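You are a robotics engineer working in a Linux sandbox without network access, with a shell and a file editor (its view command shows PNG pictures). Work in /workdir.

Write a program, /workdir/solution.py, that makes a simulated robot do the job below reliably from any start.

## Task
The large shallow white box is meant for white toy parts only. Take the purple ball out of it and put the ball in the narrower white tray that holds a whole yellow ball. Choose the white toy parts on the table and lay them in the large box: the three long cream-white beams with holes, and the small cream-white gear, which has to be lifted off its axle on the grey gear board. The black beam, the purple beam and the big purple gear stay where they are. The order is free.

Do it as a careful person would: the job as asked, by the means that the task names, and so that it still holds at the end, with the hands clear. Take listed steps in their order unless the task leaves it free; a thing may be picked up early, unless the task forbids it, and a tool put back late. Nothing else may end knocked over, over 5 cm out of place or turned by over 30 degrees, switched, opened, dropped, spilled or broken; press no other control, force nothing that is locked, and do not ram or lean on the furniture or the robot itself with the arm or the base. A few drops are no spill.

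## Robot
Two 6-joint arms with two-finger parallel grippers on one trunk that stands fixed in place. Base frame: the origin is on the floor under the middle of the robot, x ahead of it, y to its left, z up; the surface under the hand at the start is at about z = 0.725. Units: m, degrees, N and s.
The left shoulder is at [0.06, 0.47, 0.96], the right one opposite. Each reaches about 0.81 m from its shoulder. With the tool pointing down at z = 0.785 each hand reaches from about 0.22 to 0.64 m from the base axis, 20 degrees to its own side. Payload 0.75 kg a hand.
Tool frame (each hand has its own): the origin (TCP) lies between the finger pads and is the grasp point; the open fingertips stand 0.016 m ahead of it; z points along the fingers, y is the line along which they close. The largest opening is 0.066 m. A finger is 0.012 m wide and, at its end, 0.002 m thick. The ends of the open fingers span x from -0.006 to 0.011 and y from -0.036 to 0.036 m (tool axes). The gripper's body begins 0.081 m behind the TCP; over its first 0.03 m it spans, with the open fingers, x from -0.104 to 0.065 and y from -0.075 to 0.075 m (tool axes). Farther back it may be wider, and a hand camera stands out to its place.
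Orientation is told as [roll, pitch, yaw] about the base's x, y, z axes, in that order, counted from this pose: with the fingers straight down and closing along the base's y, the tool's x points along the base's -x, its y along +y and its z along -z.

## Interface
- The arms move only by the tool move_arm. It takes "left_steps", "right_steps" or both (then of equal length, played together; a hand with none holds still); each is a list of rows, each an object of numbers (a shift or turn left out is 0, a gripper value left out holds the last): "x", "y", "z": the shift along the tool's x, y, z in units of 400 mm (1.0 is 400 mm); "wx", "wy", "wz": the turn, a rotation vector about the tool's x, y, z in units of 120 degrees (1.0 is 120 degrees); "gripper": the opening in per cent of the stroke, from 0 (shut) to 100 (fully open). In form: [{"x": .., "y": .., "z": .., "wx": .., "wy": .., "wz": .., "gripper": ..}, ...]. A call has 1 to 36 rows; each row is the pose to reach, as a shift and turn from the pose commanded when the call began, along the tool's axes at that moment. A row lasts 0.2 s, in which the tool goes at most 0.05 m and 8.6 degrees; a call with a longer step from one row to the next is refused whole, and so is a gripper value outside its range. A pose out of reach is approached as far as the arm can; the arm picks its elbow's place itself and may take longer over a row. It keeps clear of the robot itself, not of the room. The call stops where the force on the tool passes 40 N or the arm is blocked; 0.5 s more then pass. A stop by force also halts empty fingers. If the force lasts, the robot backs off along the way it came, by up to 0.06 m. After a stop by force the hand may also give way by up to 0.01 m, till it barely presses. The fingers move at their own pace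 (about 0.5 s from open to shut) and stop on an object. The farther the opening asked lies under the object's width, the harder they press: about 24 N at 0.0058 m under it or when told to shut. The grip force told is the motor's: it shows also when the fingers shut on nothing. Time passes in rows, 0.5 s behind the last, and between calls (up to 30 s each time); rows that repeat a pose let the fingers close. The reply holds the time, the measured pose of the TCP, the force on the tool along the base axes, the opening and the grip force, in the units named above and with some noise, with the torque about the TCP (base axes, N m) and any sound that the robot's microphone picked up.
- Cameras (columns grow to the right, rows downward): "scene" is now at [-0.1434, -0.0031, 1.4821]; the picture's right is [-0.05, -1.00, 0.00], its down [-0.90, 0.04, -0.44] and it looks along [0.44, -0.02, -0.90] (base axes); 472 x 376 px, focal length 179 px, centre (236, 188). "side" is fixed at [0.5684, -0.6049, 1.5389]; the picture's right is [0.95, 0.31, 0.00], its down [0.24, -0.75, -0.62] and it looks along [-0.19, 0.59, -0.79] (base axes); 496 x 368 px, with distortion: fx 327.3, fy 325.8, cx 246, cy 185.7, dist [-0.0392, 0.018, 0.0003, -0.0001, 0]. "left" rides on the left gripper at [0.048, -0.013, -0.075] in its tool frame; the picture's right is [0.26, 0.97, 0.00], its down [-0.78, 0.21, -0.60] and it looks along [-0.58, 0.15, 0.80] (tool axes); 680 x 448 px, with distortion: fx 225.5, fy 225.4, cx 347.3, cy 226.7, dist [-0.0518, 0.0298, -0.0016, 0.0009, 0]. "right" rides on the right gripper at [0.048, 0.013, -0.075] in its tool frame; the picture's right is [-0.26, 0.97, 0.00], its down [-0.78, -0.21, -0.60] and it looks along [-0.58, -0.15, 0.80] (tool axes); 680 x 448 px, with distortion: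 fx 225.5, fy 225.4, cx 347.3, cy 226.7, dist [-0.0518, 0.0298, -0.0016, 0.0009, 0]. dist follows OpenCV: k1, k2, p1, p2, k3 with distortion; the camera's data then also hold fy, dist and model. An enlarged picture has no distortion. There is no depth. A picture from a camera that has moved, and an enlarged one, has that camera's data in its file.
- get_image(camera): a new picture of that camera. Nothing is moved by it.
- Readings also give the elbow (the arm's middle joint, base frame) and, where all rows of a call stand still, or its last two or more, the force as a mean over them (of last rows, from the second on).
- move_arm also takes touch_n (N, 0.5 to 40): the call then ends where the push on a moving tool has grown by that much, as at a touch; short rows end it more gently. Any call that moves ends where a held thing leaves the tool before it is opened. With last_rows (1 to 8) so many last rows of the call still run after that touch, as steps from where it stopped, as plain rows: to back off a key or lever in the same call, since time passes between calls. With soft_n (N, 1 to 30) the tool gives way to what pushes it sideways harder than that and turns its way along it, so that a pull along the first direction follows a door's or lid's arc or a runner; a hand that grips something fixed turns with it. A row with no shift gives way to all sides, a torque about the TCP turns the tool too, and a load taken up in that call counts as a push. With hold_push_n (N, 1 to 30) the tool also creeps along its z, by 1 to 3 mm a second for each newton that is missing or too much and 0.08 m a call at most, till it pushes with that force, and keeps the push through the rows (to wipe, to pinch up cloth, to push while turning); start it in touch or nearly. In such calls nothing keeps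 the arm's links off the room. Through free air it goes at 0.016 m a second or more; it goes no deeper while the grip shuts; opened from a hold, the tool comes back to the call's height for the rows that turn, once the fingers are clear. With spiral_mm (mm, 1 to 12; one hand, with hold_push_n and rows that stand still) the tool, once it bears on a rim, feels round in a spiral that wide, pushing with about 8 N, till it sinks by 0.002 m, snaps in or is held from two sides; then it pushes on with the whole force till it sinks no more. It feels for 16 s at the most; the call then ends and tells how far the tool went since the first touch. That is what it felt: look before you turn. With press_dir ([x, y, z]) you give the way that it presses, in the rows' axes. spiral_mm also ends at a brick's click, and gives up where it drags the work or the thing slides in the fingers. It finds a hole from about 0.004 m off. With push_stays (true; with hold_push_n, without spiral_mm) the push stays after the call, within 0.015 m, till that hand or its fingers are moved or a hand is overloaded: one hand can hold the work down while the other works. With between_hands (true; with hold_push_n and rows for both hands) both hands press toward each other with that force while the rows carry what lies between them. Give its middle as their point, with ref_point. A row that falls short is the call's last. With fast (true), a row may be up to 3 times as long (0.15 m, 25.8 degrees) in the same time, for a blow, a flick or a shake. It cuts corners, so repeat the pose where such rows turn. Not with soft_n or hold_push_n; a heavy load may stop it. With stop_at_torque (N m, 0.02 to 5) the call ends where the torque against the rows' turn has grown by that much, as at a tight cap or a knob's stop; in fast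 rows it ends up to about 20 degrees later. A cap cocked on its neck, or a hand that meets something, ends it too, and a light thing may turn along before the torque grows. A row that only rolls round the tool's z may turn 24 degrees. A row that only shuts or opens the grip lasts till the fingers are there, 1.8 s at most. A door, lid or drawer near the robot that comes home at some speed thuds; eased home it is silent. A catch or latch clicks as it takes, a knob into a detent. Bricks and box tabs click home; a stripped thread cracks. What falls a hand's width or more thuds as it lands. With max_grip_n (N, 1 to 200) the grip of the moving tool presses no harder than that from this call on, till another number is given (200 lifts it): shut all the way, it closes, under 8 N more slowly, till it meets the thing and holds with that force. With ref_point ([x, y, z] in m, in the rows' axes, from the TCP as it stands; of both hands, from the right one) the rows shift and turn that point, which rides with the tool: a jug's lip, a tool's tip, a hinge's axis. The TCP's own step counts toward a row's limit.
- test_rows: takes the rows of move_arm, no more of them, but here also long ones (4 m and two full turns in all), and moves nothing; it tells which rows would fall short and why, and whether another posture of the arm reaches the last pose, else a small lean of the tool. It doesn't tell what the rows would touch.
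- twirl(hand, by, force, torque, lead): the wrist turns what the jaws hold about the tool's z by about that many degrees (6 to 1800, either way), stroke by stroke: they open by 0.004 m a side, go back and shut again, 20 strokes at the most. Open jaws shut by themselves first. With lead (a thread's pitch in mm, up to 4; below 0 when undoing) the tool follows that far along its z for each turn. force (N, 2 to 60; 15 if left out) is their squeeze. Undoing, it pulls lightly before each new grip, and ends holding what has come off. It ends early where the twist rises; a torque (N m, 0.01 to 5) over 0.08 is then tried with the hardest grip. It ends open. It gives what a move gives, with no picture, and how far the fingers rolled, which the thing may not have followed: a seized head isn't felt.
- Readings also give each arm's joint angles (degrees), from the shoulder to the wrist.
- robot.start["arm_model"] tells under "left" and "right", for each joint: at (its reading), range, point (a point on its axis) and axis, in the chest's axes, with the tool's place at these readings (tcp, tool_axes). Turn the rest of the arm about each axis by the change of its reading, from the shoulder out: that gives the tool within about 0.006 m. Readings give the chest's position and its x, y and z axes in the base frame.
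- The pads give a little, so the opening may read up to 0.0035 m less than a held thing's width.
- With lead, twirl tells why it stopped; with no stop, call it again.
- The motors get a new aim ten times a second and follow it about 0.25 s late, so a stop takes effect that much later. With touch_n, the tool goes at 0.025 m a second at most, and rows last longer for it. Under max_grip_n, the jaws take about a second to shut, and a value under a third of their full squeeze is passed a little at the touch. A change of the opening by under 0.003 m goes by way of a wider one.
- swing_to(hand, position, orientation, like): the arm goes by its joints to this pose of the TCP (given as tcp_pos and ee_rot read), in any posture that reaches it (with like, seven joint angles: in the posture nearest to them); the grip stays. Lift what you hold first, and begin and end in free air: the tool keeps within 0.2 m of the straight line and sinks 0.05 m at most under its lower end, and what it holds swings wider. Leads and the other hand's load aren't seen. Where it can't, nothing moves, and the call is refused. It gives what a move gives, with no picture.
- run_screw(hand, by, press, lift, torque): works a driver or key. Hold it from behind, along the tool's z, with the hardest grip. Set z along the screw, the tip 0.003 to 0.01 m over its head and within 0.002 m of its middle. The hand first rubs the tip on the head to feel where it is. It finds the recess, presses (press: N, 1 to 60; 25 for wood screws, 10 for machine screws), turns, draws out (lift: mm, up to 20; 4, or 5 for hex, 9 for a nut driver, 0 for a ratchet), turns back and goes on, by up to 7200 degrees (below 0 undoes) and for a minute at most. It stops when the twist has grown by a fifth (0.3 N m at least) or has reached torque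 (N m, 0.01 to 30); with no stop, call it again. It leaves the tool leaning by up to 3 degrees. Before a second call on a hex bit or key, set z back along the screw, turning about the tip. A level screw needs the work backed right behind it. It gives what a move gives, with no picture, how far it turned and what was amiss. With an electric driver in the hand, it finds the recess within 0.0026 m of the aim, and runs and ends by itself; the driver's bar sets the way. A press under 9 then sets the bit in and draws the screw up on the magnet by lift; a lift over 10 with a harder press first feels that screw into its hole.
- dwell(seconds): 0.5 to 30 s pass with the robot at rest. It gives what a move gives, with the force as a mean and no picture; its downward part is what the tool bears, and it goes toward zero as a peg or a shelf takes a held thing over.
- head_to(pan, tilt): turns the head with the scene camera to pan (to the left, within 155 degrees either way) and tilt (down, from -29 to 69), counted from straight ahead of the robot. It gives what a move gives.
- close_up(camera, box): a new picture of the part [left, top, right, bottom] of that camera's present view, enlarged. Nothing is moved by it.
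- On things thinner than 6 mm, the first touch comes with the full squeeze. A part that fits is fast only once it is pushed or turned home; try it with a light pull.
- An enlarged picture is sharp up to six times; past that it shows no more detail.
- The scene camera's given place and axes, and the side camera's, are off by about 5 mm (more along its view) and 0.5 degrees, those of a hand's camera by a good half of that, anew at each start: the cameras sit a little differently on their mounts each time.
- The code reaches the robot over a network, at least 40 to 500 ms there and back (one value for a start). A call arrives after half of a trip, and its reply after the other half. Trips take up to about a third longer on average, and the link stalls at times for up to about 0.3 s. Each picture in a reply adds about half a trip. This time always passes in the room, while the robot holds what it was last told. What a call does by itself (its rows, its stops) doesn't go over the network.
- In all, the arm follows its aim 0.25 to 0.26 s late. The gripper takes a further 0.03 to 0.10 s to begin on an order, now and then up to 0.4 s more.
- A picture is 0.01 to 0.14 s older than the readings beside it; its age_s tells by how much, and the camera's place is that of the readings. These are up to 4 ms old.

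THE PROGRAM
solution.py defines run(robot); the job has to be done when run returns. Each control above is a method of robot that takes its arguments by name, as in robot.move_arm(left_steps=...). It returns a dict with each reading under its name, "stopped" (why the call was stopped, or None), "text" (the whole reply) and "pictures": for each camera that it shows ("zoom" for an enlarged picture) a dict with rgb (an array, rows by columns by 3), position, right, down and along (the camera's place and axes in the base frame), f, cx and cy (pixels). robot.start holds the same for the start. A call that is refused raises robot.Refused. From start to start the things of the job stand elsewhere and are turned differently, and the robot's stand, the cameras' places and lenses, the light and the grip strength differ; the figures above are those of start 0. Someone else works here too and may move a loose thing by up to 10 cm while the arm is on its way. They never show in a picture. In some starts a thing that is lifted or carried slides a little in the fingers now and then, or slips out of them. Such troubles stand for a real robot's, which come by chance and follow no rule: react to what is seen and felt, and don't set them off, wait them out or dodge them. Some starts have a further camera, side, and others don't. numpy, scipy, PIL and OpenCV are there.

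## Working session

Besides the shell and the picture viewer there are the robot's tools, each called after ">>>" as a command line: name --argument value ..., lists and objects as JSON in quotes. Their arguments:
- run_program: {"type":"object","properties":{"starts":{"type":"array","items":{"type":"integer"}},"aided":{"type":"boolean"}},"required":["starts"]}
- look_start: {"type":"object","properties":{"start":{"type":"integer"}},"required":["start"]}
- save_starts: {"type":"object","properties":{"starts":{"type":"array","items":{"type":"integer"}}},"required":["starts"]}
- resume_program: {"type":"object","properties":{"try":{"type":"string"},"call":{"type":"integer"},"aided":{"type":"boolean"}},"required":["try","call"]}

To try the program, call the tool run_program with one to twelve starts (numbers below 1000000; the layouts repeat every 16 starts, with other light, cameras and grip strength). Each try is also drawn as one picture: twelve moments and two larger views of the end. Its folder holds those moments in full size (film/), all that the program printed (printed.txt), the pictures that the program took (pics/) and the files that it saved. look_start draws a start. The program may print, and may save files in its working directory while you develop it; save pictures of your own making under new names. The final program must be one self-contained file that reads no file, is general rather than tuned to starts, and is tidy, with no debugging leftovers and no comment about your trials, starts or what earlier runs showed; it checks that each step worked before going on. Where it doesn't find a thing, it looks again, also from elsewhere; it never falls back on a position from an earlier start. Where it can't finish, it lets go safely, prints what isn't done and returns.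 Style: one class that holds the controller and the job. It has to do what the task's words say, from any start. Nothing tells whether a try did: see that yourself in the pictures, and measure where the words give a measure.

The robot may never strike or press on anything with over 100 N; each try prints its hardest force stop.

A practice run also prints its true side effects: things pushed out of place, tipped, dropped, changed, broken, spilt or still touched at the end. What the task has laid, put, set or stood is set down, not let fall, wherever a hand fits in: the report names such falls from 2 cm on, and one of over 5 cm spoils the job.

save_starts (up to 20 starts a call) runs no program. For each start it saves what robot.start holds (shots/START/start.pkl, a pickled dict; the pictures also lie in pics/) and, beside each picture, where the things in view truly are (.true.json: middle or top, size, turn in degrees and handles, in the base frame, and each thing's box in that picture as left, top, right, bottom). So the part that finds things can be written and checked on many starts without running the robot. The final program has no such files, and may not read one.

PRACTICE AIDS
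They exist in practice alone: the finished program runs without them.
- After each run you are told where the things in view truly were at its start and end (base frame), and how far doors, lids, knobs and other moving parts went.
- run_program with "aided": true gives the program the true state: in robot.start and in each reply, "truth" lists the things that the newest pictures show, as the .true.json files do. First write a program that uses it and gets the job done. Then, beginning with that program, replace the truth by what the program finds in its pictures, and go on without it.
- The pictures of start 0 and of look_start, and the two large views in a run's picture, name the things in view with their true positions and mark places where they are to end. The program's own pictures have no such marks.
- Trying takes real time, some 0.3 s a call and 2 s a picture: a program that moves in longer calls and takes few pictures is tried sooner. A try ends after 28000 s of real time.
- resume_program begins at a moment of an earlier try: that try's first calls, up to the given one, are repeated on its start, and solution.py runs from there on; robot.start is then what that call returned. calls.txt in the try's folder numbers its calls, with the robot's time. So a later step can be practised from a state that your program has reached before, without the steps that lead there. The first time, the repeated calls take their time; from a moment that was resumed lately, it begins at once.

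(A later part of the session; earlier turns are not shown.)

View /workdir/v/scene0.png

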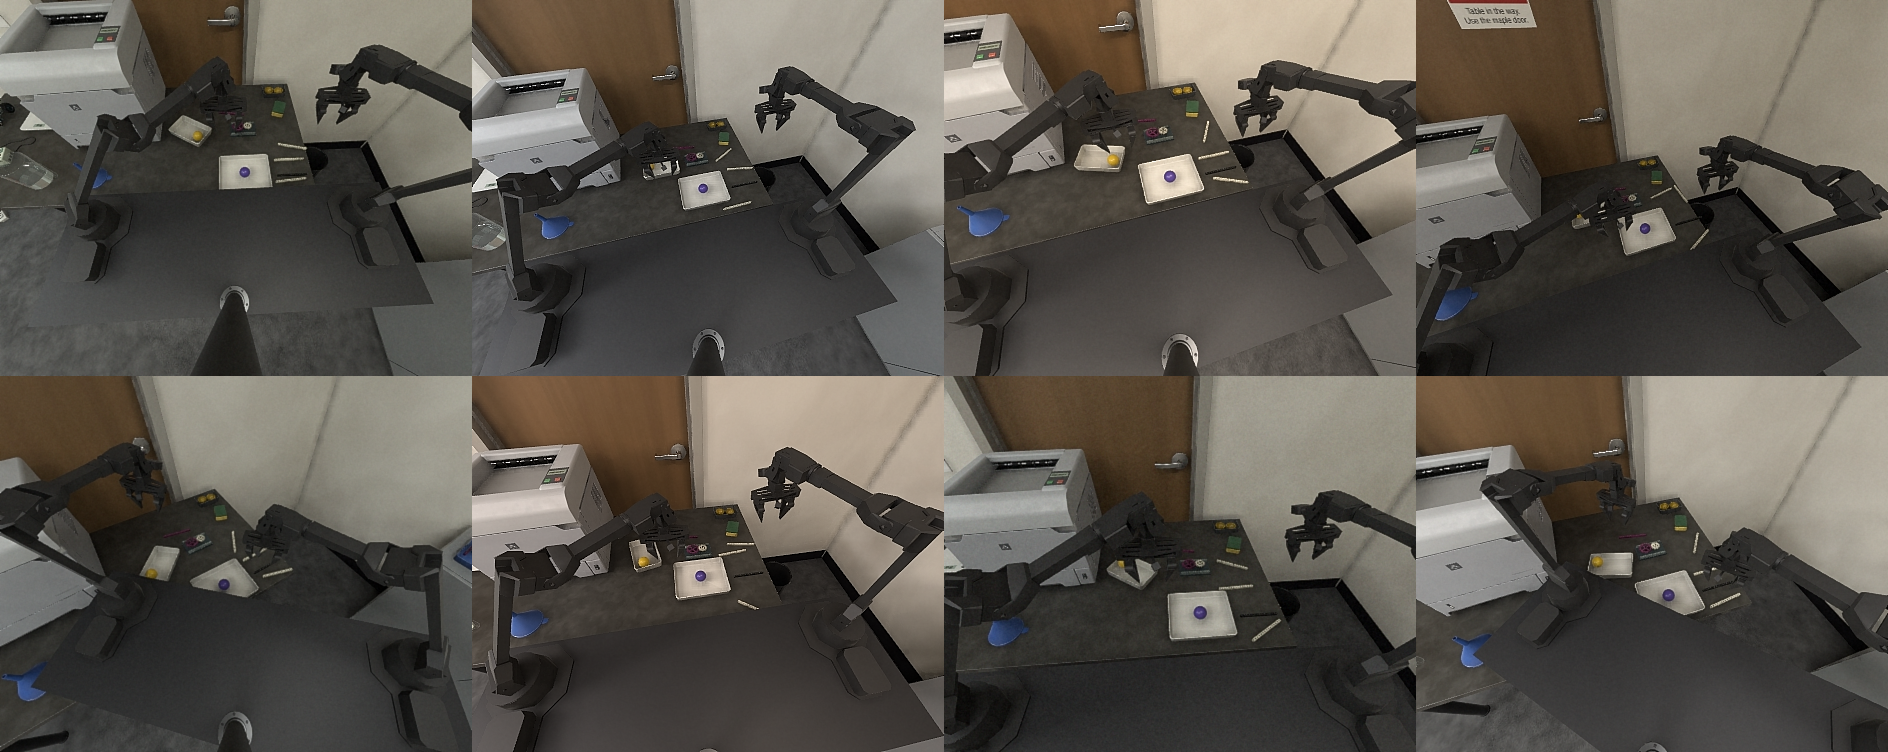

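View /workdir/v/scene1.png

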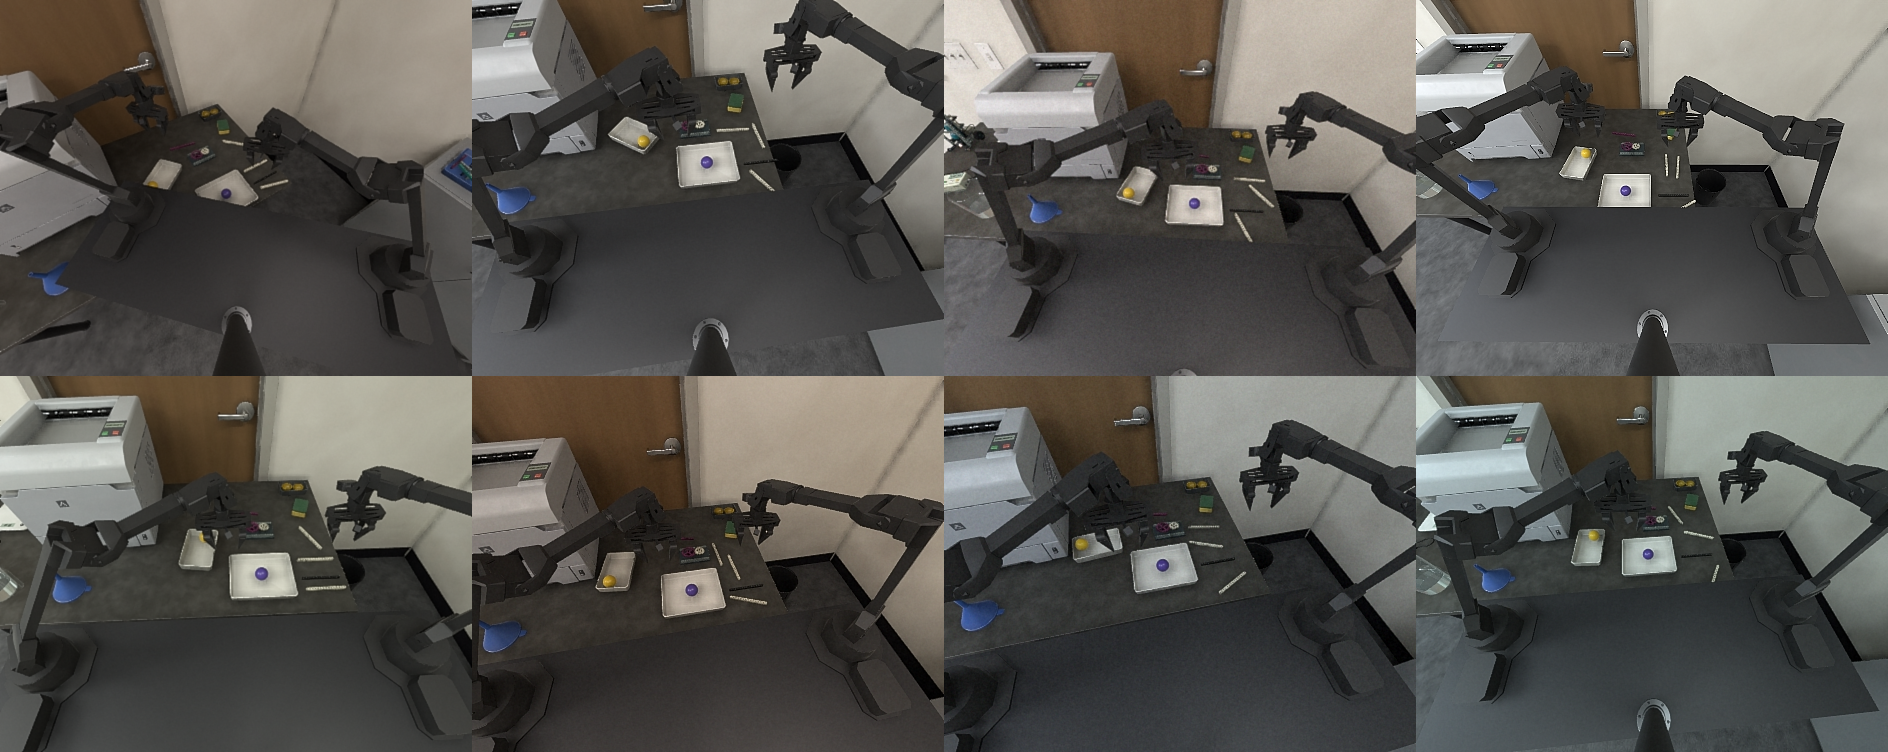

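```bash
cd /workdir; python3 -c "
from PIL import Image
import numpy as np
for k in range(2):
    W=Image.new('RGB',(496*4,368*2))
    for i in range(8):
        im=Image.open(f'shots/{k*8+i}/pics/000_side.png')
        print(im.size,Image.open(f'shots/{k*8+i}/pics/000_scene.png').size,Image.open(f'shots/{k*8+i}/pics/000_left.png').size)
        W.paste(im.resize((496,368)),((i%4)*496,(i//4)*368))
    W.save(f'v/side{k}.png')
W=Image.new('RGB',(680*2,448*2))
for i,(s,c) in enumerate([(0,'left'),(4,'left'),(4,'right'),(11,'right')]):
    W.paste(Image.open(f'shots/{s}/pics/000_{c}.png'),((i%2)*680,(i//2)*448))
W.save('v/hand.png')
"; cat shots/*/pics/000_left.json | tr '}' '\n' | cut -c 130-
```

```text
(496, 368) (472, 376) (680, 448)
(496, 368) (472, 376) (680, 448)
(496, 368) (472, 376) (680, 448)
(496, 368) (472, 376) (680, 448)
(496, 368) (472, 376) (680, 448)
(496, 368) (472, 376) (680, 448)
(496, 368) (472, 376) (680, 448)
(496, 368) (472, 376) (680, 448)
(496, 368) (472, 376) (680, 448)
(496, 368) (472, 376) (680, 448)
(496, 368) (472, 376) (680, 448)
(496, 368) (472, 376) (680, 448)
(496, 368) (472, 376) (680, 448)
(496, 368) (472, 376) (680, 448)
(496, 368) (472, 376) (680, 448)
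(496, 368) (472, 376) (680, 448)
.1579, -0.807], "f": 225.5, "cx": 347.3, "cy": 226.7, "fy": 225.4, "dist": [-0.0518, 0.0298, -0.0016, 0.0009, 0], "model": "radial", "age_s": 0.111
622, -0.805], "f": 225.5, "cx": 347.3, "cy": 226.7, "fy": 225.4, "dist": [-0.0518, 0.0298, -0.0016, 0.0009, 0], "model": "radial", "age_s": 0.037
623, -0.8041], "f": 225.5, "cx": 347.3, "cy": 226.7, "fy": 225.4, "dist": [-0.0518, 0.0298, -0.0016, 0.0009, 0], "model": "radial", "age_s": 0.115
1587, -0.8061], "f": 225.5, "cx": 347.3, "cy": 226.7, "fy": 225.4, "dist": [-0.0518, 0.0298, -0.0016, 0.0009, 0], "model": "radial", "age_s": 0.033
1628, -0.8054], "f": 225.5, "cx": 347.3, "cy": 226.7, "fy": 225.4, "dist": [-0.0518, 0.0298, -0.0016, 0.0009, 0], "model": "radial", "age_s": 0.038
1622, -0.8064], "f": 225.5, "cx": 347.3, "cy": 226.7, "fy": 225.4, "dist": [-0.0518, 0.0298, -0.0016, 0.0009, 0], "model": "radial", "age_s": 0.05
1603, -0.8042], "f": 225.5, "cx": 347.3, "cy": 226.7, "fy": 225.4, "dist": [-0.0518, 0.0298, -0.0016, 0.0009, 0], "model": "radial", "age_s": 0.025
4, -0.8031], "f": 225.5, "cx": 347.3, "cy": 226.7, "fy": 225.4, "dist": [-0.0518, 0.0298, -0.0016, 0.0009, 0], "model": "radial", "age_s": 0.025
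64, -0.8043], "f": 225.5, "cx": 347.3, "cy": 226.7, "fy": 225.4, "dist": [-0.0518, 0.0298, -0.0016, 0.0009, 0], "model": "radial", "age_s": 0.137
1639, -0.8042], "f": 225.5, "cx": 347.3, "cy": 226.7, "fy": 225.4, "dist": [-0.0518, 0.0298, -0.0016, 0.0009, 0], "model": "radial", "age_s": 0.027
62, -0.8079], "f": 225.5, "cx": 347.3, "cy": 226.7, "fy": 225.4, "dist": [-0.0518, 0.0298, -0.0016, 0.0009, 0], "model": "radial", "age_s": 0.024
159, -0.806], "f": 225.5, "cx": 347.3, "cy": 226.7, "fy": 225.4, "dist": [-0.0518, 0.0298, -0.0016, 0.0009, 0], "model": "radial", "age_s": 0.02
38, -0.8041], "f": 225.5, "cx": 347.3, "cy": 226.7, "fy": 225.4, "dist": [-0.0518, 0.0298, -0.0016, 0.0009, 0], "model": "radial", "age_s": 0.049
1529, -0.8075], "f": 225.5, "cx": 347.3, "cy": 226.7, "fy": 225.4, "dist": [-0.0518, 0.0298, -0.0016, 0.0009, 0], "model": "radial", "age_s": 0.024
529, -0.807], "f": 225.5, "cx": 347.3, "cy": 226.7, "fy": 225.4, "dist": [-0.0518, 0.0298, -0.0016, 0.0009, 0], "model": "radial", "age_s": 0.039
27, -0.8032], "f": 225.5, "cx": 347.3, "cy": 226.7, "fy": 225.4, "dist": [-0.0518, 0.0298, -0.0016, 0.0009, 0], "model": "radial", "age_s": 0.027
```

View /workdir/v/side0.png

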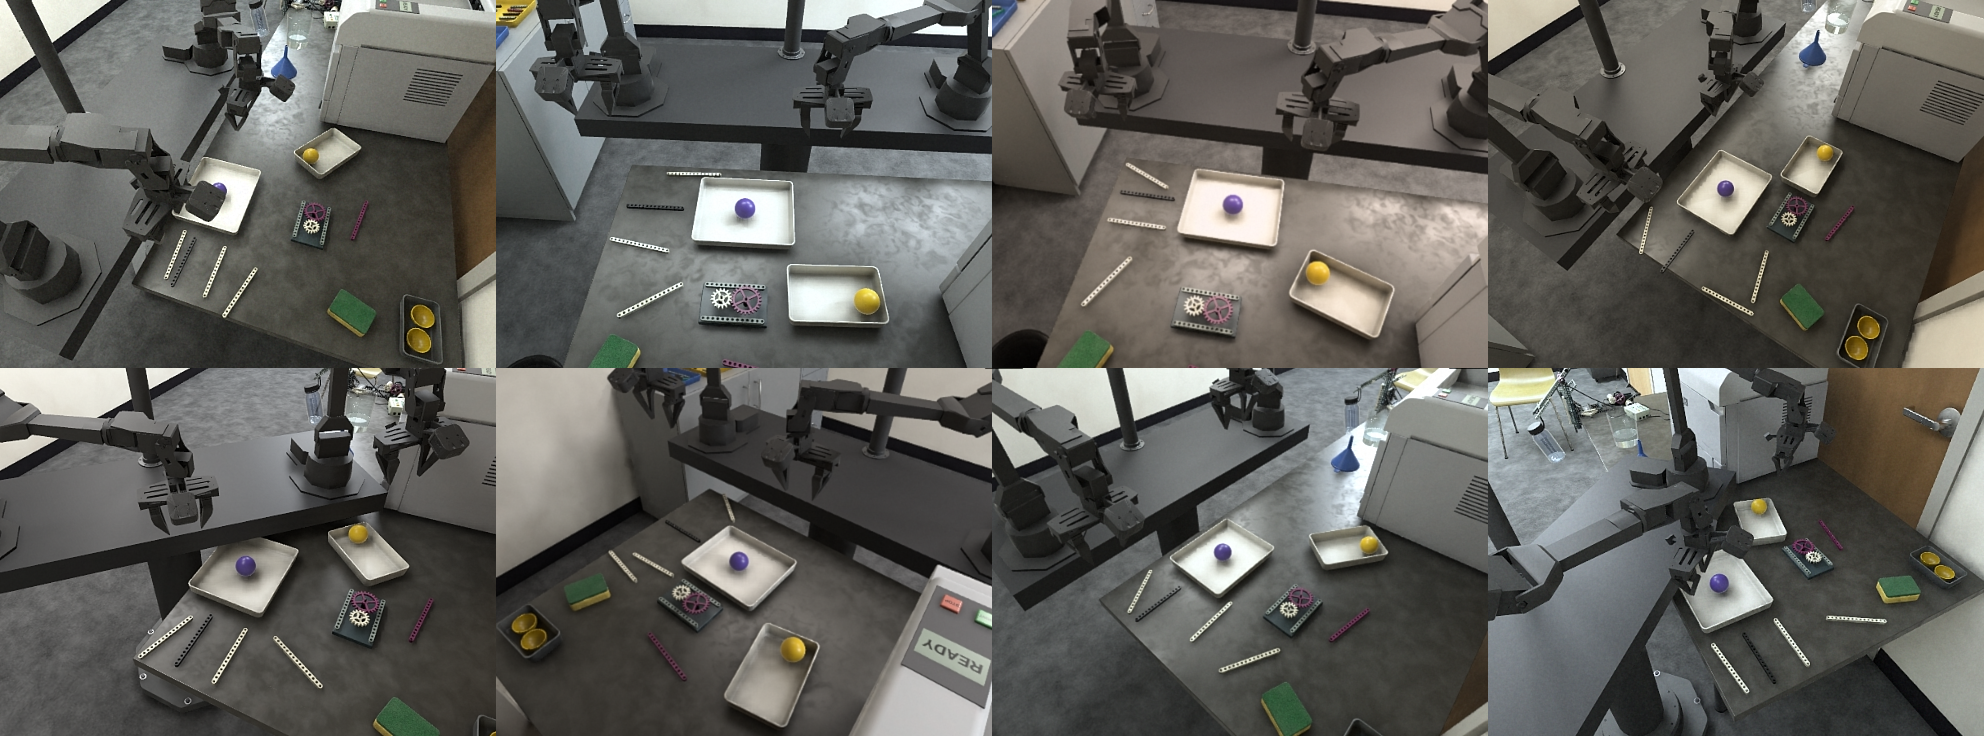

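View /workdir/v/hand.png

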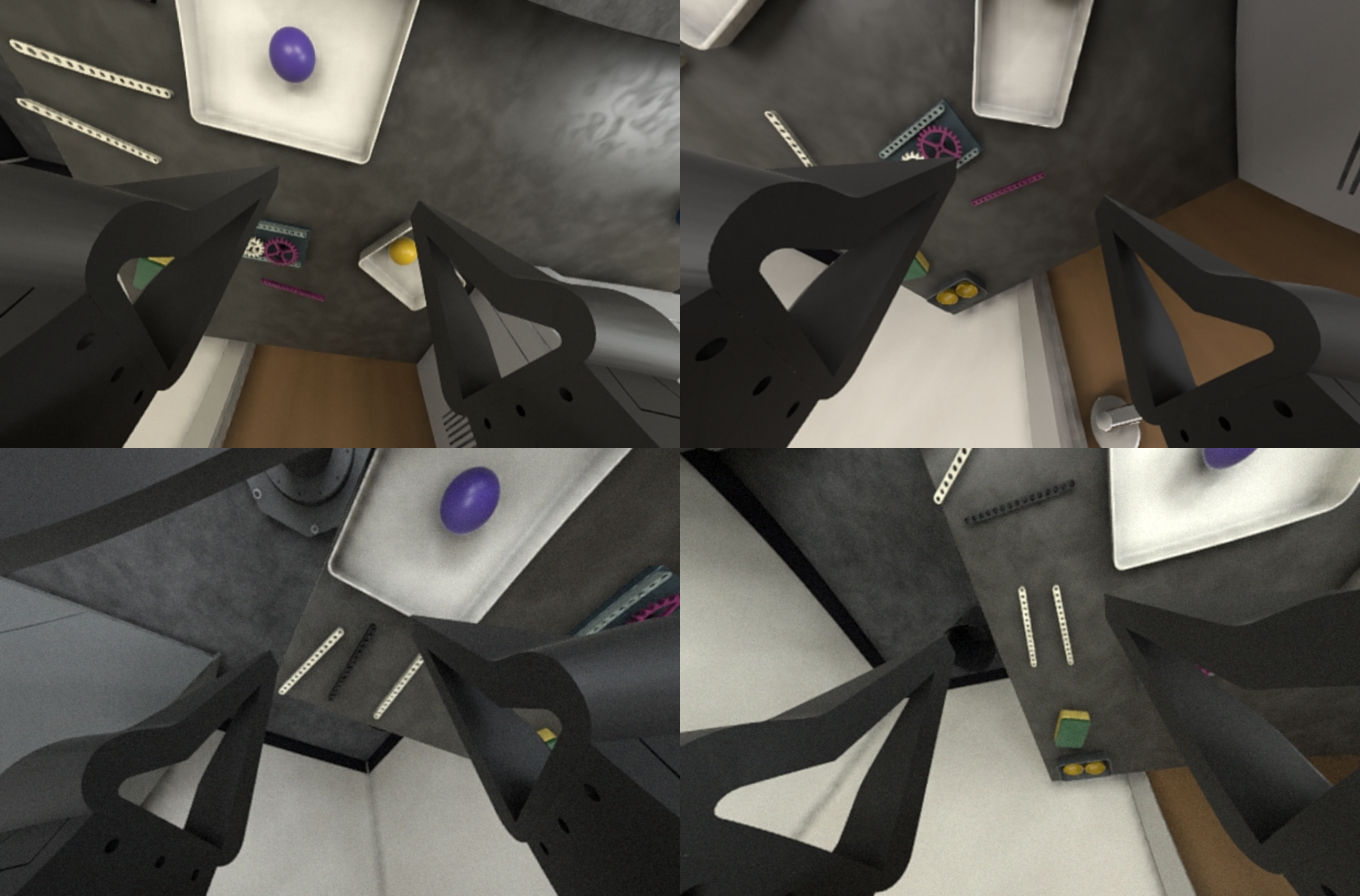

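```bash
cd /workdir; cat > solution.py <<'E'
import numpy as np, pickle, time
from scipy.spatial.transform import Rotation as Rot
R0=np.diag([-1.,1.,-1.])
def pose(r,h):
    return np.array(r[h+'_tcp_pos']), Rot.from_euler('xyz',r[h+'_ee_rot'],degrees=True).as_matrix()@R0
def run(robot):
    log=[]
    def rec(tag,r):
        print('##',tag,list(r.get('pictures',{})),r['stopped']); log.append((tag,r)); return r
    r=robot.start
    print([k for k in r])
    r=rec('head',robot.head_to(pan=0,tilt=55)); print(r['text'])
    r=rec('img',robot.get_image(camera='scene')); print(r['text'], list(r))
    r=rec('zoom',robot.close_up(camera='scene',box=[150,120,330,240])); print(r['text'], {k:v for k,v in r['pictures']['zoom'].items() if k!='rgb'}, r['pictures']['zoom']['rgb'].shape)
    r=rec('zoom',robot.close_up(camera='scene',box=[220,140,270,190])); print(r['text'], {k:v for k,v in r['pictures']['zoom'].items() if k!='rgb'}, r['pictures']['zoom']['rgb'].shape)
    r=rec('swingL',robot.swing_to(hand='left',position=[0.3,0.3,1.0],orientation=[0,0,0])); print(r['text'])
    r=rec('swingR',robot.swing_to(hand='right',position=[0.38,-0.3,0.85],orientation=[0,0,0])); print(r['text'])
    r=rec('img',robot.get_image(camera='right'))
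    r=rec('move',robot.move_arm(right_steps=[{'z':0.02*(i+1)} for i in range(5)])); print(r['text'])
    print(r['truth'])
    r=rec('zoom',robot.close_up(camera='right',box=[200,0,500,220])); print(r['text'], {k:v for k,v in r['pictures']['zoom'].items() if k!='rgb'}, r['pictures']['zoom']['rgb'].shape)
    r=rec('move',robot.move_arm(right_steps=[{'z':0.02*(i+1)} for i in range(12)],touch_n=4)); print(r['text'])
    r=rec('dwell',robot.dwell(seconds=0.5)); print(r['text'])
    r=rec('move',robot.move_arm(right_steps=[{'z':-0.05*(i+1)} for i in range(6)])); print(r['text'])
    r=rec('test',robot.test_rows(right_steps=[{'x':-0.9}])); print(r)
    tilt=Rot.from_rotvec(np.radians(30)*np.array([np.sin(np.radians(60)),-np.cos(np.radians(60)),0]))*Rot.from_euler('z',60,degrees=True)
    r=rec('swingR',robot.swing_to(hand='right',position=[0.565,-0.148,0.85],orientation=list(tilt.as_euler('xyz',degrees=True)))); print(r['text'])
    r=rec('img',robot.get_image(camera='right'))
    r=rec('move',robot.move_arm(right_steps=[{'z':0.02*(i+1)} for i in range(6)])); print(r['text'])
    r=rec('zoom',robot.close_up(camera='right',box=[220,20,480,240]))
    r=rec('zoom',robot.close_up(camera='side',box=[220,150,400,290]))
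    pickle.dump(log,open('log.pkl','wb'))
E
```

```text
(no output)
```

>>> run_program --starts '[0]' --aided true

```text
start 0: the program ran to its end; ended at 22 s after 18 calls; force stops 0; side effects: none; picture: runs/002_start0/film.png
truly, at the start (base frame, m): plastic ball middle [0.3, -0.07, 0.755], turned -90.0 degrees; white ball tray top [0.582, 0.204, 0.728], turned 57.0 degrees; long kit beam middle [0.261, -0.289, 0.729], turned -85.0 degrees; white empty parts tray top [0.3, -0.07, 0.728], turned -90.0 degrees; long kit beam middle [0.461, -0.331, 0.729], turned -105.0 degrees; long kit beam middle [0.38, -0.3, 0.729], turned -90.0 degrees; small gear middle [0.59, -0.105, 0.758], turned -90.0 degrees; empty parts tray middle [0.3, -0.07, 0.74], turned -90.0 degrees; long kit beam middle [0.29, -0.3, 0.729], turned -90.0 degrees; plastic ball middle [0.534, 0.16, 0.755], turned 59.0 degrees; big gear middle [0.59, -0.055, 0.758], turned -90.0 degrees; gear board middle [0.59, -0.08, 0.747], turned -90.0 degrees; ball tray middle [0.582, 0.204, 0.742], turned 57.0 degrees
truly, at the end (base frame, m): plastic ball middle [0.3, -0.07, 0.755], turned -90.0 degrees; white ball tray top [0.582, 0.204, 0.728], turned 57.0 degrees; long kit beam middle [0.261, -0.289, 0.729], turned -85.0 degrees; white empty parts tray top [0.3, -0.07, 0.728], turned -90.0 degrees; long kit beam middle [0.461, -0.331, 0.729], turned -105.0 degrees; long kit beam middle [0.38, -0.3, 0.729], turned -90.0 degrees; small gear middle [0.59, -0.105, 0.758], turned -90.0 degrees; gear board middle [0.59, -0.08, 0.747], turned -90.0 degrees; big gear middle [0.59, -0.055, 0.758], turned -90.0 degrees; long kit beam middle [0.72, -0.02, 0.729], turned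 -100.0 degrees; sponge middle [0.73, -0.3, 0.741]; empty parts tray middle [0.3, -0.07, 0.74], turned -90.0 degrees; plastic ball middle [0.534, 0.16, 0.755], turned 59.0 degrees; printer power switch middle [0.52, 0.391, 0.791], turned to 24.0 degrees (shut 0.0, open 24.0); long kit beam middle [0.29, -0.3, 0.729], turned -90.0 degrees; ball tray middle [0.582, 0.204, 0.742], turned 57.0 degrees
truly, parts that move: printer front flap turns from 0 (shut) to 88 (open) degrees: -0 at the start, -0 to -0 on the way, -0 at the end; stop key slides from 0 (shut) to 2 (open) mm: -0 at the start, -0 to -0 on the way, -0 at the end; print key slides from 0 (shut) to 2 (open) mm: -0 at the start, -0 to -0 on the way, -0 at the end; printer power switch turns from 0 (shut) to 24 (open) degrees: 24 at the start, 24 to 24 on the way, 24 at the end
5, 0.761]}, {'name': 'printer front flap', 'centre': [0.52, 0.575, 0.935], 'handles': [[0.527, 0.392, 1.013], [0.502, 0.757, 1.013]], 'moves': 'turns', 'axis': [0.07, -1.0, 0.0], 'pivot': [0.51, 0.575, 0.838], 'now': -0.0, 'shut_open': [0.0, 88.0]}, {'name': 'plastic ball', 'centre': [0.534, 0.16, 0.755], 'size': [0.052, 0.052, 0.052], 'yaw': 59.0, 'tilt': 45, 'foot_top_z': [0.711, 0.799]}, {'name': 'sponge', 'centre': [0.73, -0.3, 0.741], 'corners': [[0.782, -0.287, 0.728], [0.698, -0.257, 0.728], [0.678, -0.313, 0.728], [0.762, -0.344, 0.742]], 'top_z': 0.757}, {'name': 'stop key', 'centre': [0.626, 0.394, 1.151], 'handles': [[0.626, 0.394, 1.153]], 'moves': 'slides', 'axis': [0.0, 0.0, -1.0], 'now': -0.0, 'shut_open': [0.0, 0.002]}, {'name': 'print key', 'centre': [0.624, 0.427, 1.151], 'handles': [[0.624, 0.427, 1.153]], 'moves': 'slides', 'axis': [0.0, 0.0, -1.0], 'now': -0.0, 'shut_open': [0.0, 0.002]}], 'pictures': {}}
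## swingR [] None
time: 18.3
left_tcp_pos: [0.2996, 0.2993, 0.9925]
left_ee_rot: [0.9, 1.4, 0.0]
left_wrist_force: [-0.8, 1.8, -1.1]
left_moment: [-0.02, -0.12, 0.01]
left_width: 0.066
left_grip_force: 0.0
left_joint angles: [35.4, -9.5, 0.0, 113.7, 0.1, 77.5, 35.4]
left_elbow: [0.067, 0.4649, 1.2662]
right_tcp_pos: [0.5584, -0.1504, 0.841]
right_ee_rot: [1.0, -28.7, 59.6]
right_wrist_force: [-18.5, -8.7, 4.2]
right_moment: [-0.19, 0.3, 0.18]
right_width: 0.066
right_grip_force: 0.0
right_joint angles: [27.5, 40.7, 0.0, 75.5, 23.7, 42.0, -47.1]
right_elbow: [0.274, -0.3591, 1.149]
chest position: [-0.0, -0.0, 0.96]
chest axes: [[1.0, 0.0, 0.0], [0.0, 1.0, 0.0], [0.0, 0.0, 1.0]]
head pan, tilt: [0.0, 55.1]
## img ['right'] None
## move [] None
time: 20.6
left_tcp_pos: [0.2996, 0.2993, 0.9925]
left_ee_rot: [0.9, 1.4, 0.0]
left_wrist_force: [-0.3, -0.1, -1.2]
left_moment: [0.0, -0.13, 0.0]
left_width: 0.066
left_grip_force: 0.0
left_joint angles: [35.4, -9.5, 0.0, 113.7, 0.1, 77.5, 35.3]
left_elbow: [0.067, 0.4649, 1.2662]
right_tcp_pos: [0.5721, -0.1324, 0.7994]
right_ee_rot: [0.8, -28.8, 59.5]
right_wrist_force: [-18.8, -10.5, 5.4]
right_moment: [-0.16, 0.3, 0.17]
right_width: 0.066
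right_grip_force: 0.1
right_joint angles: [28.5, 48.6, 0.0, 69.0, 23.9, 40.1, -46.6]
right_elbow: [0.292, -0.3441, 1.1141]
right joints allow a turn about the tool's z of: [220.0, -130.0]
chest position: [-0.0, -0.0, 0.96]
chest axes: [[1.0, 0.0, 0.0], [0.0, 1.0, 0.0], [0.0, 0.0, 1.0]]
head pan, tilt: [0.0, 55.1]
## zoom ['zoom'] None
## zoom ['zoom'] None
```

```bash
cd /workdir; ls -R runs/002_start0 | head -70; cat runs/002_start0/calls.txt | cut -c 1-200; grep -v -E "^(left_|chest|head|\[\{'name|\{'stopped)" runs/002_start0/printed.txt | cut -c 1-600 | head -120
```

```text
runs/002_start0:
calls.txt
film
film.png
log.pkl
pics
printed.txt
solution.py

runs/002_start0/film:
00_0s.png
01_0s.png
02_2s.png
03_2s.png
04_7s.png
05_7s.png
06_13s.png
07_13s.png
08_18s.png
09_18s.png
10_22s.png
11_22s.png

runs/002_start0/pics:
000_left.json
000_left.png
000_right.json
000_right.png
000_scene.json
000_scene.png
000_side.json
000_side.png
002_scene.json
002_scene.png
003_zoom.json
003_zoom.png
004_zoom.json
004_zoom.png
008_right.json
008_right.png
010_zoom.json
010_zoom.png
018_right.json
018_right.png
020_zoom.json
020_zoom.png
021_zoom.json
021_zoom.png
1 1.3 s head_to
2 1.6 s get_image
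3 2.0 s close_up
4 2.4 s close_up
5 5.2 s swing_to
6 6.7 s swing_to
7 7.0 s get_image
8 8.9 s move_arm
9 9.1 s close_up
10 12.9 s move_arm
11 14.2 s dwell
12 16.1 s move_arm
13 16.3 s test_rows
14 18.3 s swing_to
15 18.5 s get_image
16 20.6 s move_arm
17 20.9 s close_up
18 21.3 s close_up
['stopped', 'text', 'time', 'left_tcp_pos', 'left_ee_rot', 'left_wrist_force', 'left_moment', 'left_width', 'left_grip_force', 'left_joint angles', 'left_elbow', 'right_tcp_pos', 'right_ee_rot', 'right_wrist_force', 'right_moment', 'right_width', 'right_grip_force', 'right_joint angles', 'right_elbow', 'chest position', 'chest axes', 'head pan, tilt', 'truth', 'pictures', 'arm_model']
## head [] None
time: 1.3
right_tcp_pos: [0.3352, -0.3558, 1.0254]
right_ee_rot: [-0.1, 0.3, 0.0]
right_wrist_force: [4.1, 2.5, 4.4]
right_moment: [-0.18, 0.31, -0.01]
right_width: 0.066
right_grip_force: 0.1
right_joint angles: [22.5, -10.9, 0.0, 108.7, 0.0, 82.6, 22.5]
right_elbow: [0.0621, -0.469, 1.2661]
## img ['scene'] None
taken ['stopped', 'text', 'taken', 'truth', 'pictures']
## zoom ['zoom'] None
2.62 times; it has an f, cx and cy of its own {'position': array([-0.1329, -0.    ,  1.4926]), 'right': array([-5.e-04, -1.e+00,  0.e+00]), 'down': array([-8.198e-01,  4.000e-04, -5.726e-01]), 'along': array([ 5.726e-01, -3.000e-04, -8.198e-01]), 'f': 469.8, 'cx': 225.5, 'cy': 209.0, 'age_s': 0.111} (376, 472, 3)
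## zoom ['zoom'] None
7.52 times; it has an f, cx and cy of its own {'position': array([-0.1329, -0.    ,  1.4926]), 'right': array([-5.e-04, -1.e+00,  0.e+00]), 'down': array([-8.198e-01,  4.000e-04, -5.726e-01]), 'along': array([ 5.726e-01, -3.000e-04, -8.198e-01]), 'f': 1347.3, 'cx': 168.3, 'cy': 361.0, 'age_s': 0.114} (376, 472, 3)
## swingL [] None
time: 5.2
right_tcp_pos: [0.335, -0.356, 1.0251]
right_ee_rot: [-0.1, 0.3, 0.0]
right_wrist_force: [3.9, 2.4, 3.3]
right_moment: [-0.12, 0.23, 0.01]
right_width: 0.066
right_grip_force: 0.1
right_joint angles: [22.5, -10.9, 0.0, 108.8, 0.0, 82.5, 22.5]
right_elbow: [0.0621, -0.469, 1.2661]
## swingR [] None
time: 6.7
right_tcp_pos: [0.3807, -0.3008, 0.8513]
right_ee_rot: [0.0, 0.0, 0.0]
right_wrist_force: [3.7, 1.1, 6.3]
right_moment: [-0.19, 0.26, 0.05]
right_width: 0.066
right_grip_force: 0.0
right_joint angles: [27.8, 13.5, 0.0, 115.0, 0.0, 51.5, 27.9]
right_elbow: [0.173, -0.4098, 1.2381]
## img ['right'] None
## move [] None
time: 8.9
right_tcp_pos: [0.3806, -0.301, 0.8109]
right_ee_rot: [0.0, -0.1, 0.0]
right_wrist_force: [3.7, 1.8, 6.5]
right_moment: [-0.23, 0.29, 0.07]
right_width: 0.066
right_grip_force: 0.1
right_joint angles: [27.9, 18.7, 0.0, 116.9, -0.1, 44.4, 27.9]
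right_elbow: [0.1949, -0.399, 1.2249]
right joints allow a turn about the tool's z of: [140.0, -200.0]
## zoom ['zoom'] None
2.00 times; it has an f, cx and cy of its own {'position': array([ 0.3331, -0.2871,  0.8851]), 'right': array([ 2.568e-01,  9.665e-01, -6.000e-04]), 'down': array([ 0.7747, -0.2055,  0.598 ]), 'along': array([ 0.5779, -0.154 , -0.8015]), 'f': 451.9, 'cx': 335.0, 'cy': 462.2, 'age_s': 0.128} (449, 680, 3)
## move [] stopped in row 9 (right hand): the force on the tool changed by as much as was asked; the commanded pose now lies on the row's line, as far along as the tool got
time: 12.9
right_tcp_pos: [0.3812, -0.3004, 0.7496]
right_ee_rot: [0.0, -0.2, -0.2]
right_wrist_force: [2.2, 2.3, 0.8]
right_moment: [-0.07, -0.25, -0.06]
right_width: 0.066
right_grip_force: 0.0
right_joint angles: [27.9, 28.0, 0.0, 117.7, -0.1, 34.2, 28.1]
right_elbow: [0.2308, -0.38, 1.1973]
right joints allow a turn about the tool's z of: [140.0, -200.0]
stopped in row 9 (right hand): the force on the tool changed by as much as was asked; the commanded pose now lies on the row's line, as far along as the tool got
## dwell [] None
time: 14.2
right_tcp_pos: [0.3812, -0.3004, 0.7497]
right_ee_rot: [0.0, -0.2, -0.2]
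right_wrist_force: [3.4, 1.8, 0.6]
right_mean force: [2.57, 1.63, 0.6]
right_moment: [-0.01, -0.11, -0.08]
right_width: 0.066
right_grip_force: 0.1
right_joint angles: [27.9, 28.0, 0.0, 117.7, -0.1, 34.2, 28.1]
right_elbow: [0.2308, -0.38, 1.1973]
## move [] None
time: 16.1
right_tcp_pos: [0.3754, -0.303, 0.8579]
right_ee_rot: [-0.8, 1.4, -0.1]
right_wrist_force: [-1.8, 0.1, -10.5]
right_moment: [0.18, -0.24, -0.07]
right_width: 0.066
right_grip_force: 0.1
right_joint angles: [27.9, 12.7, 0.0, 114.7, 0.0, 54.2, 28.0]
right_elbow: [0.169, -0.4122, 1.2401]
right joints allow a turn about the tool's z of: [140.0, -200.0]
## test [] None
## swingR [] None
time: 18.3
right_tcp_pos: [0.5584, -0.1504, 0.841]
right_ee_rot: [1.0, -28.7, 59.6]
right_wrist_force: [-18.5, -8.7, 4.2]
right_moment: [-0.19, 0.3, 0.18]
right_width: 0.066
right_grip_force: 0.0
right_joint angles: [27.5, 40.7, 0.0, 75.5, 23.7, 42.0, -47.1]
right_elbow: [0.274, -0.3591, 1.149]
## img ['right'] None
## move [] None
time: 20.6
right_tcp_pos: [0.5721, -0.1324, 0.7994]
right_ee_rot: [0.8, -28.8, 59.5]
right_wrist_force: [-18.8, -10.5, 5.4]
right_moment: [-0.16, 0.3, 0.17]
right_width: 0.066
right_grip_force: 0.1
right_joint angles: [28.5, 48.6, 0.0, 69.0, 23.9, 40.1, -46.6]
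right_elbow: [0.292, -0.3441, 1.1141]
right joints allow a turn about the tool's z of: [220.0, -130.0]
## zoom ['zoom'] None
## zoom ['zoom'] None
```

View /workdir/runs/002_start0/film.png

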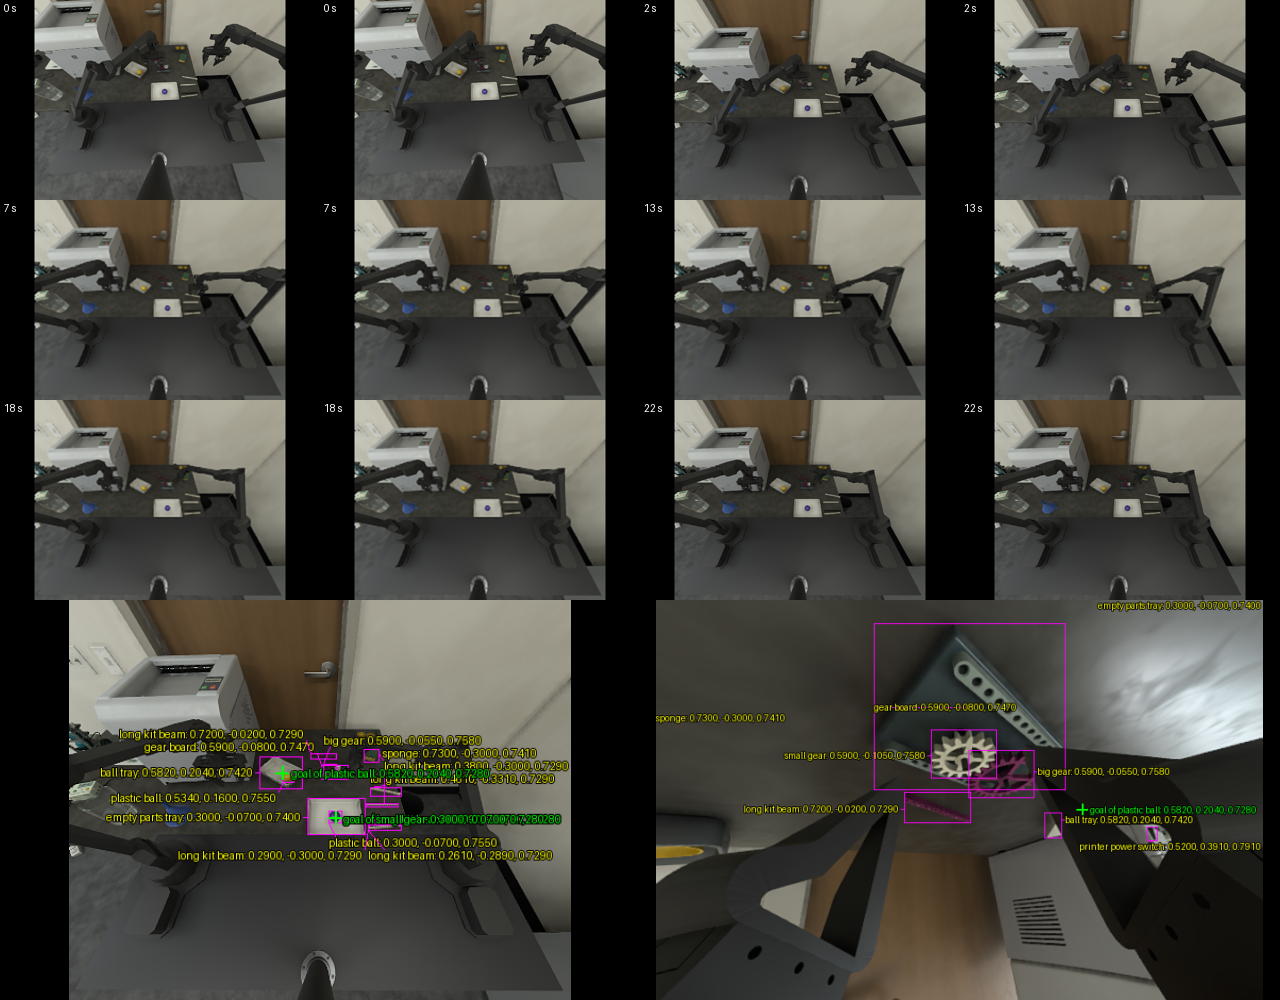

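```bash
cd /workdir; cat > mont.py <<'E'
import sys
from PIL import Image, ImageDraw
def mont(files,out,cols=2,size=None):
    ims=[Image.open(f).convert('RGB') if isinstance(f,str) else Image.fromarray(f) for f in files]
    if size: ims=[i.resize((size,int(i.height*size/i.width))) for i in ims]
    w=max(i.width for i in ims);h=max(i.height for i in ims)
    W=Image.new('RGB',(w*cols,h*((len(ims)+cols-1)//cols)))
    for k,i in enumerate(ims):
        if isinstance(files[k],str): ImageDraw.Draw(i).text((3,3),'/'.join(files[k].split('/')[-3:]).replace('pics/',''),fill=(255,255,0))
        W.paste(i,((k%cols)*w,(k//cols)*h))
    W.save(out)
if __name__=='__main__':
    mont(sys.argv[4:],sys.argv[1],int(sys.argv[2]),int(sys.argv[3]) or None)
E
P=runs/002_start0/pics; python3 mont.py v/a.png 2 0 $P/003_zoom.png $P/004_zoom.png $P/010_zoom.png $P/020_zoom.png $P/021_zoom.png $P/008_right.png; grep "^{'stopped" runs/002_start0/printed.txt | cut -c 1-700
```

```text
{'stopped': None, 'text': 'right hand would fall short: row 1 (row 1: the arm is stretched; short by 0.11 m and 0.0 degrees; no clear posture reaches the last pose from here)', 'right hand would fall short': 'row 1 (row 1: the arm is stretched; short by 0.11 m and 0.0 degrees; no clear posture reaches the last pose from here)', 'truth': [{'name': 'plastic ball', 'centre': [0.3, -0.07, 0.755], 'size': [0.052, 0.052, 0.052], 'yaw': -90.0, 'tilt': 0, 'foot_top_z': [0.729, 0.781]}, {'name': 'white ball tray', 'top': [0.582, 0.204, 0.728], 'size': [0.182, 0.112], 'yaw': 57.0}, {'name': 'long kit beam', 'centre': [0.261, -0.289, 0.729], 'size': [0.148, 0.009, 0.008], 'yaw': -85.0, 'tilt': 0, 'foot
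```

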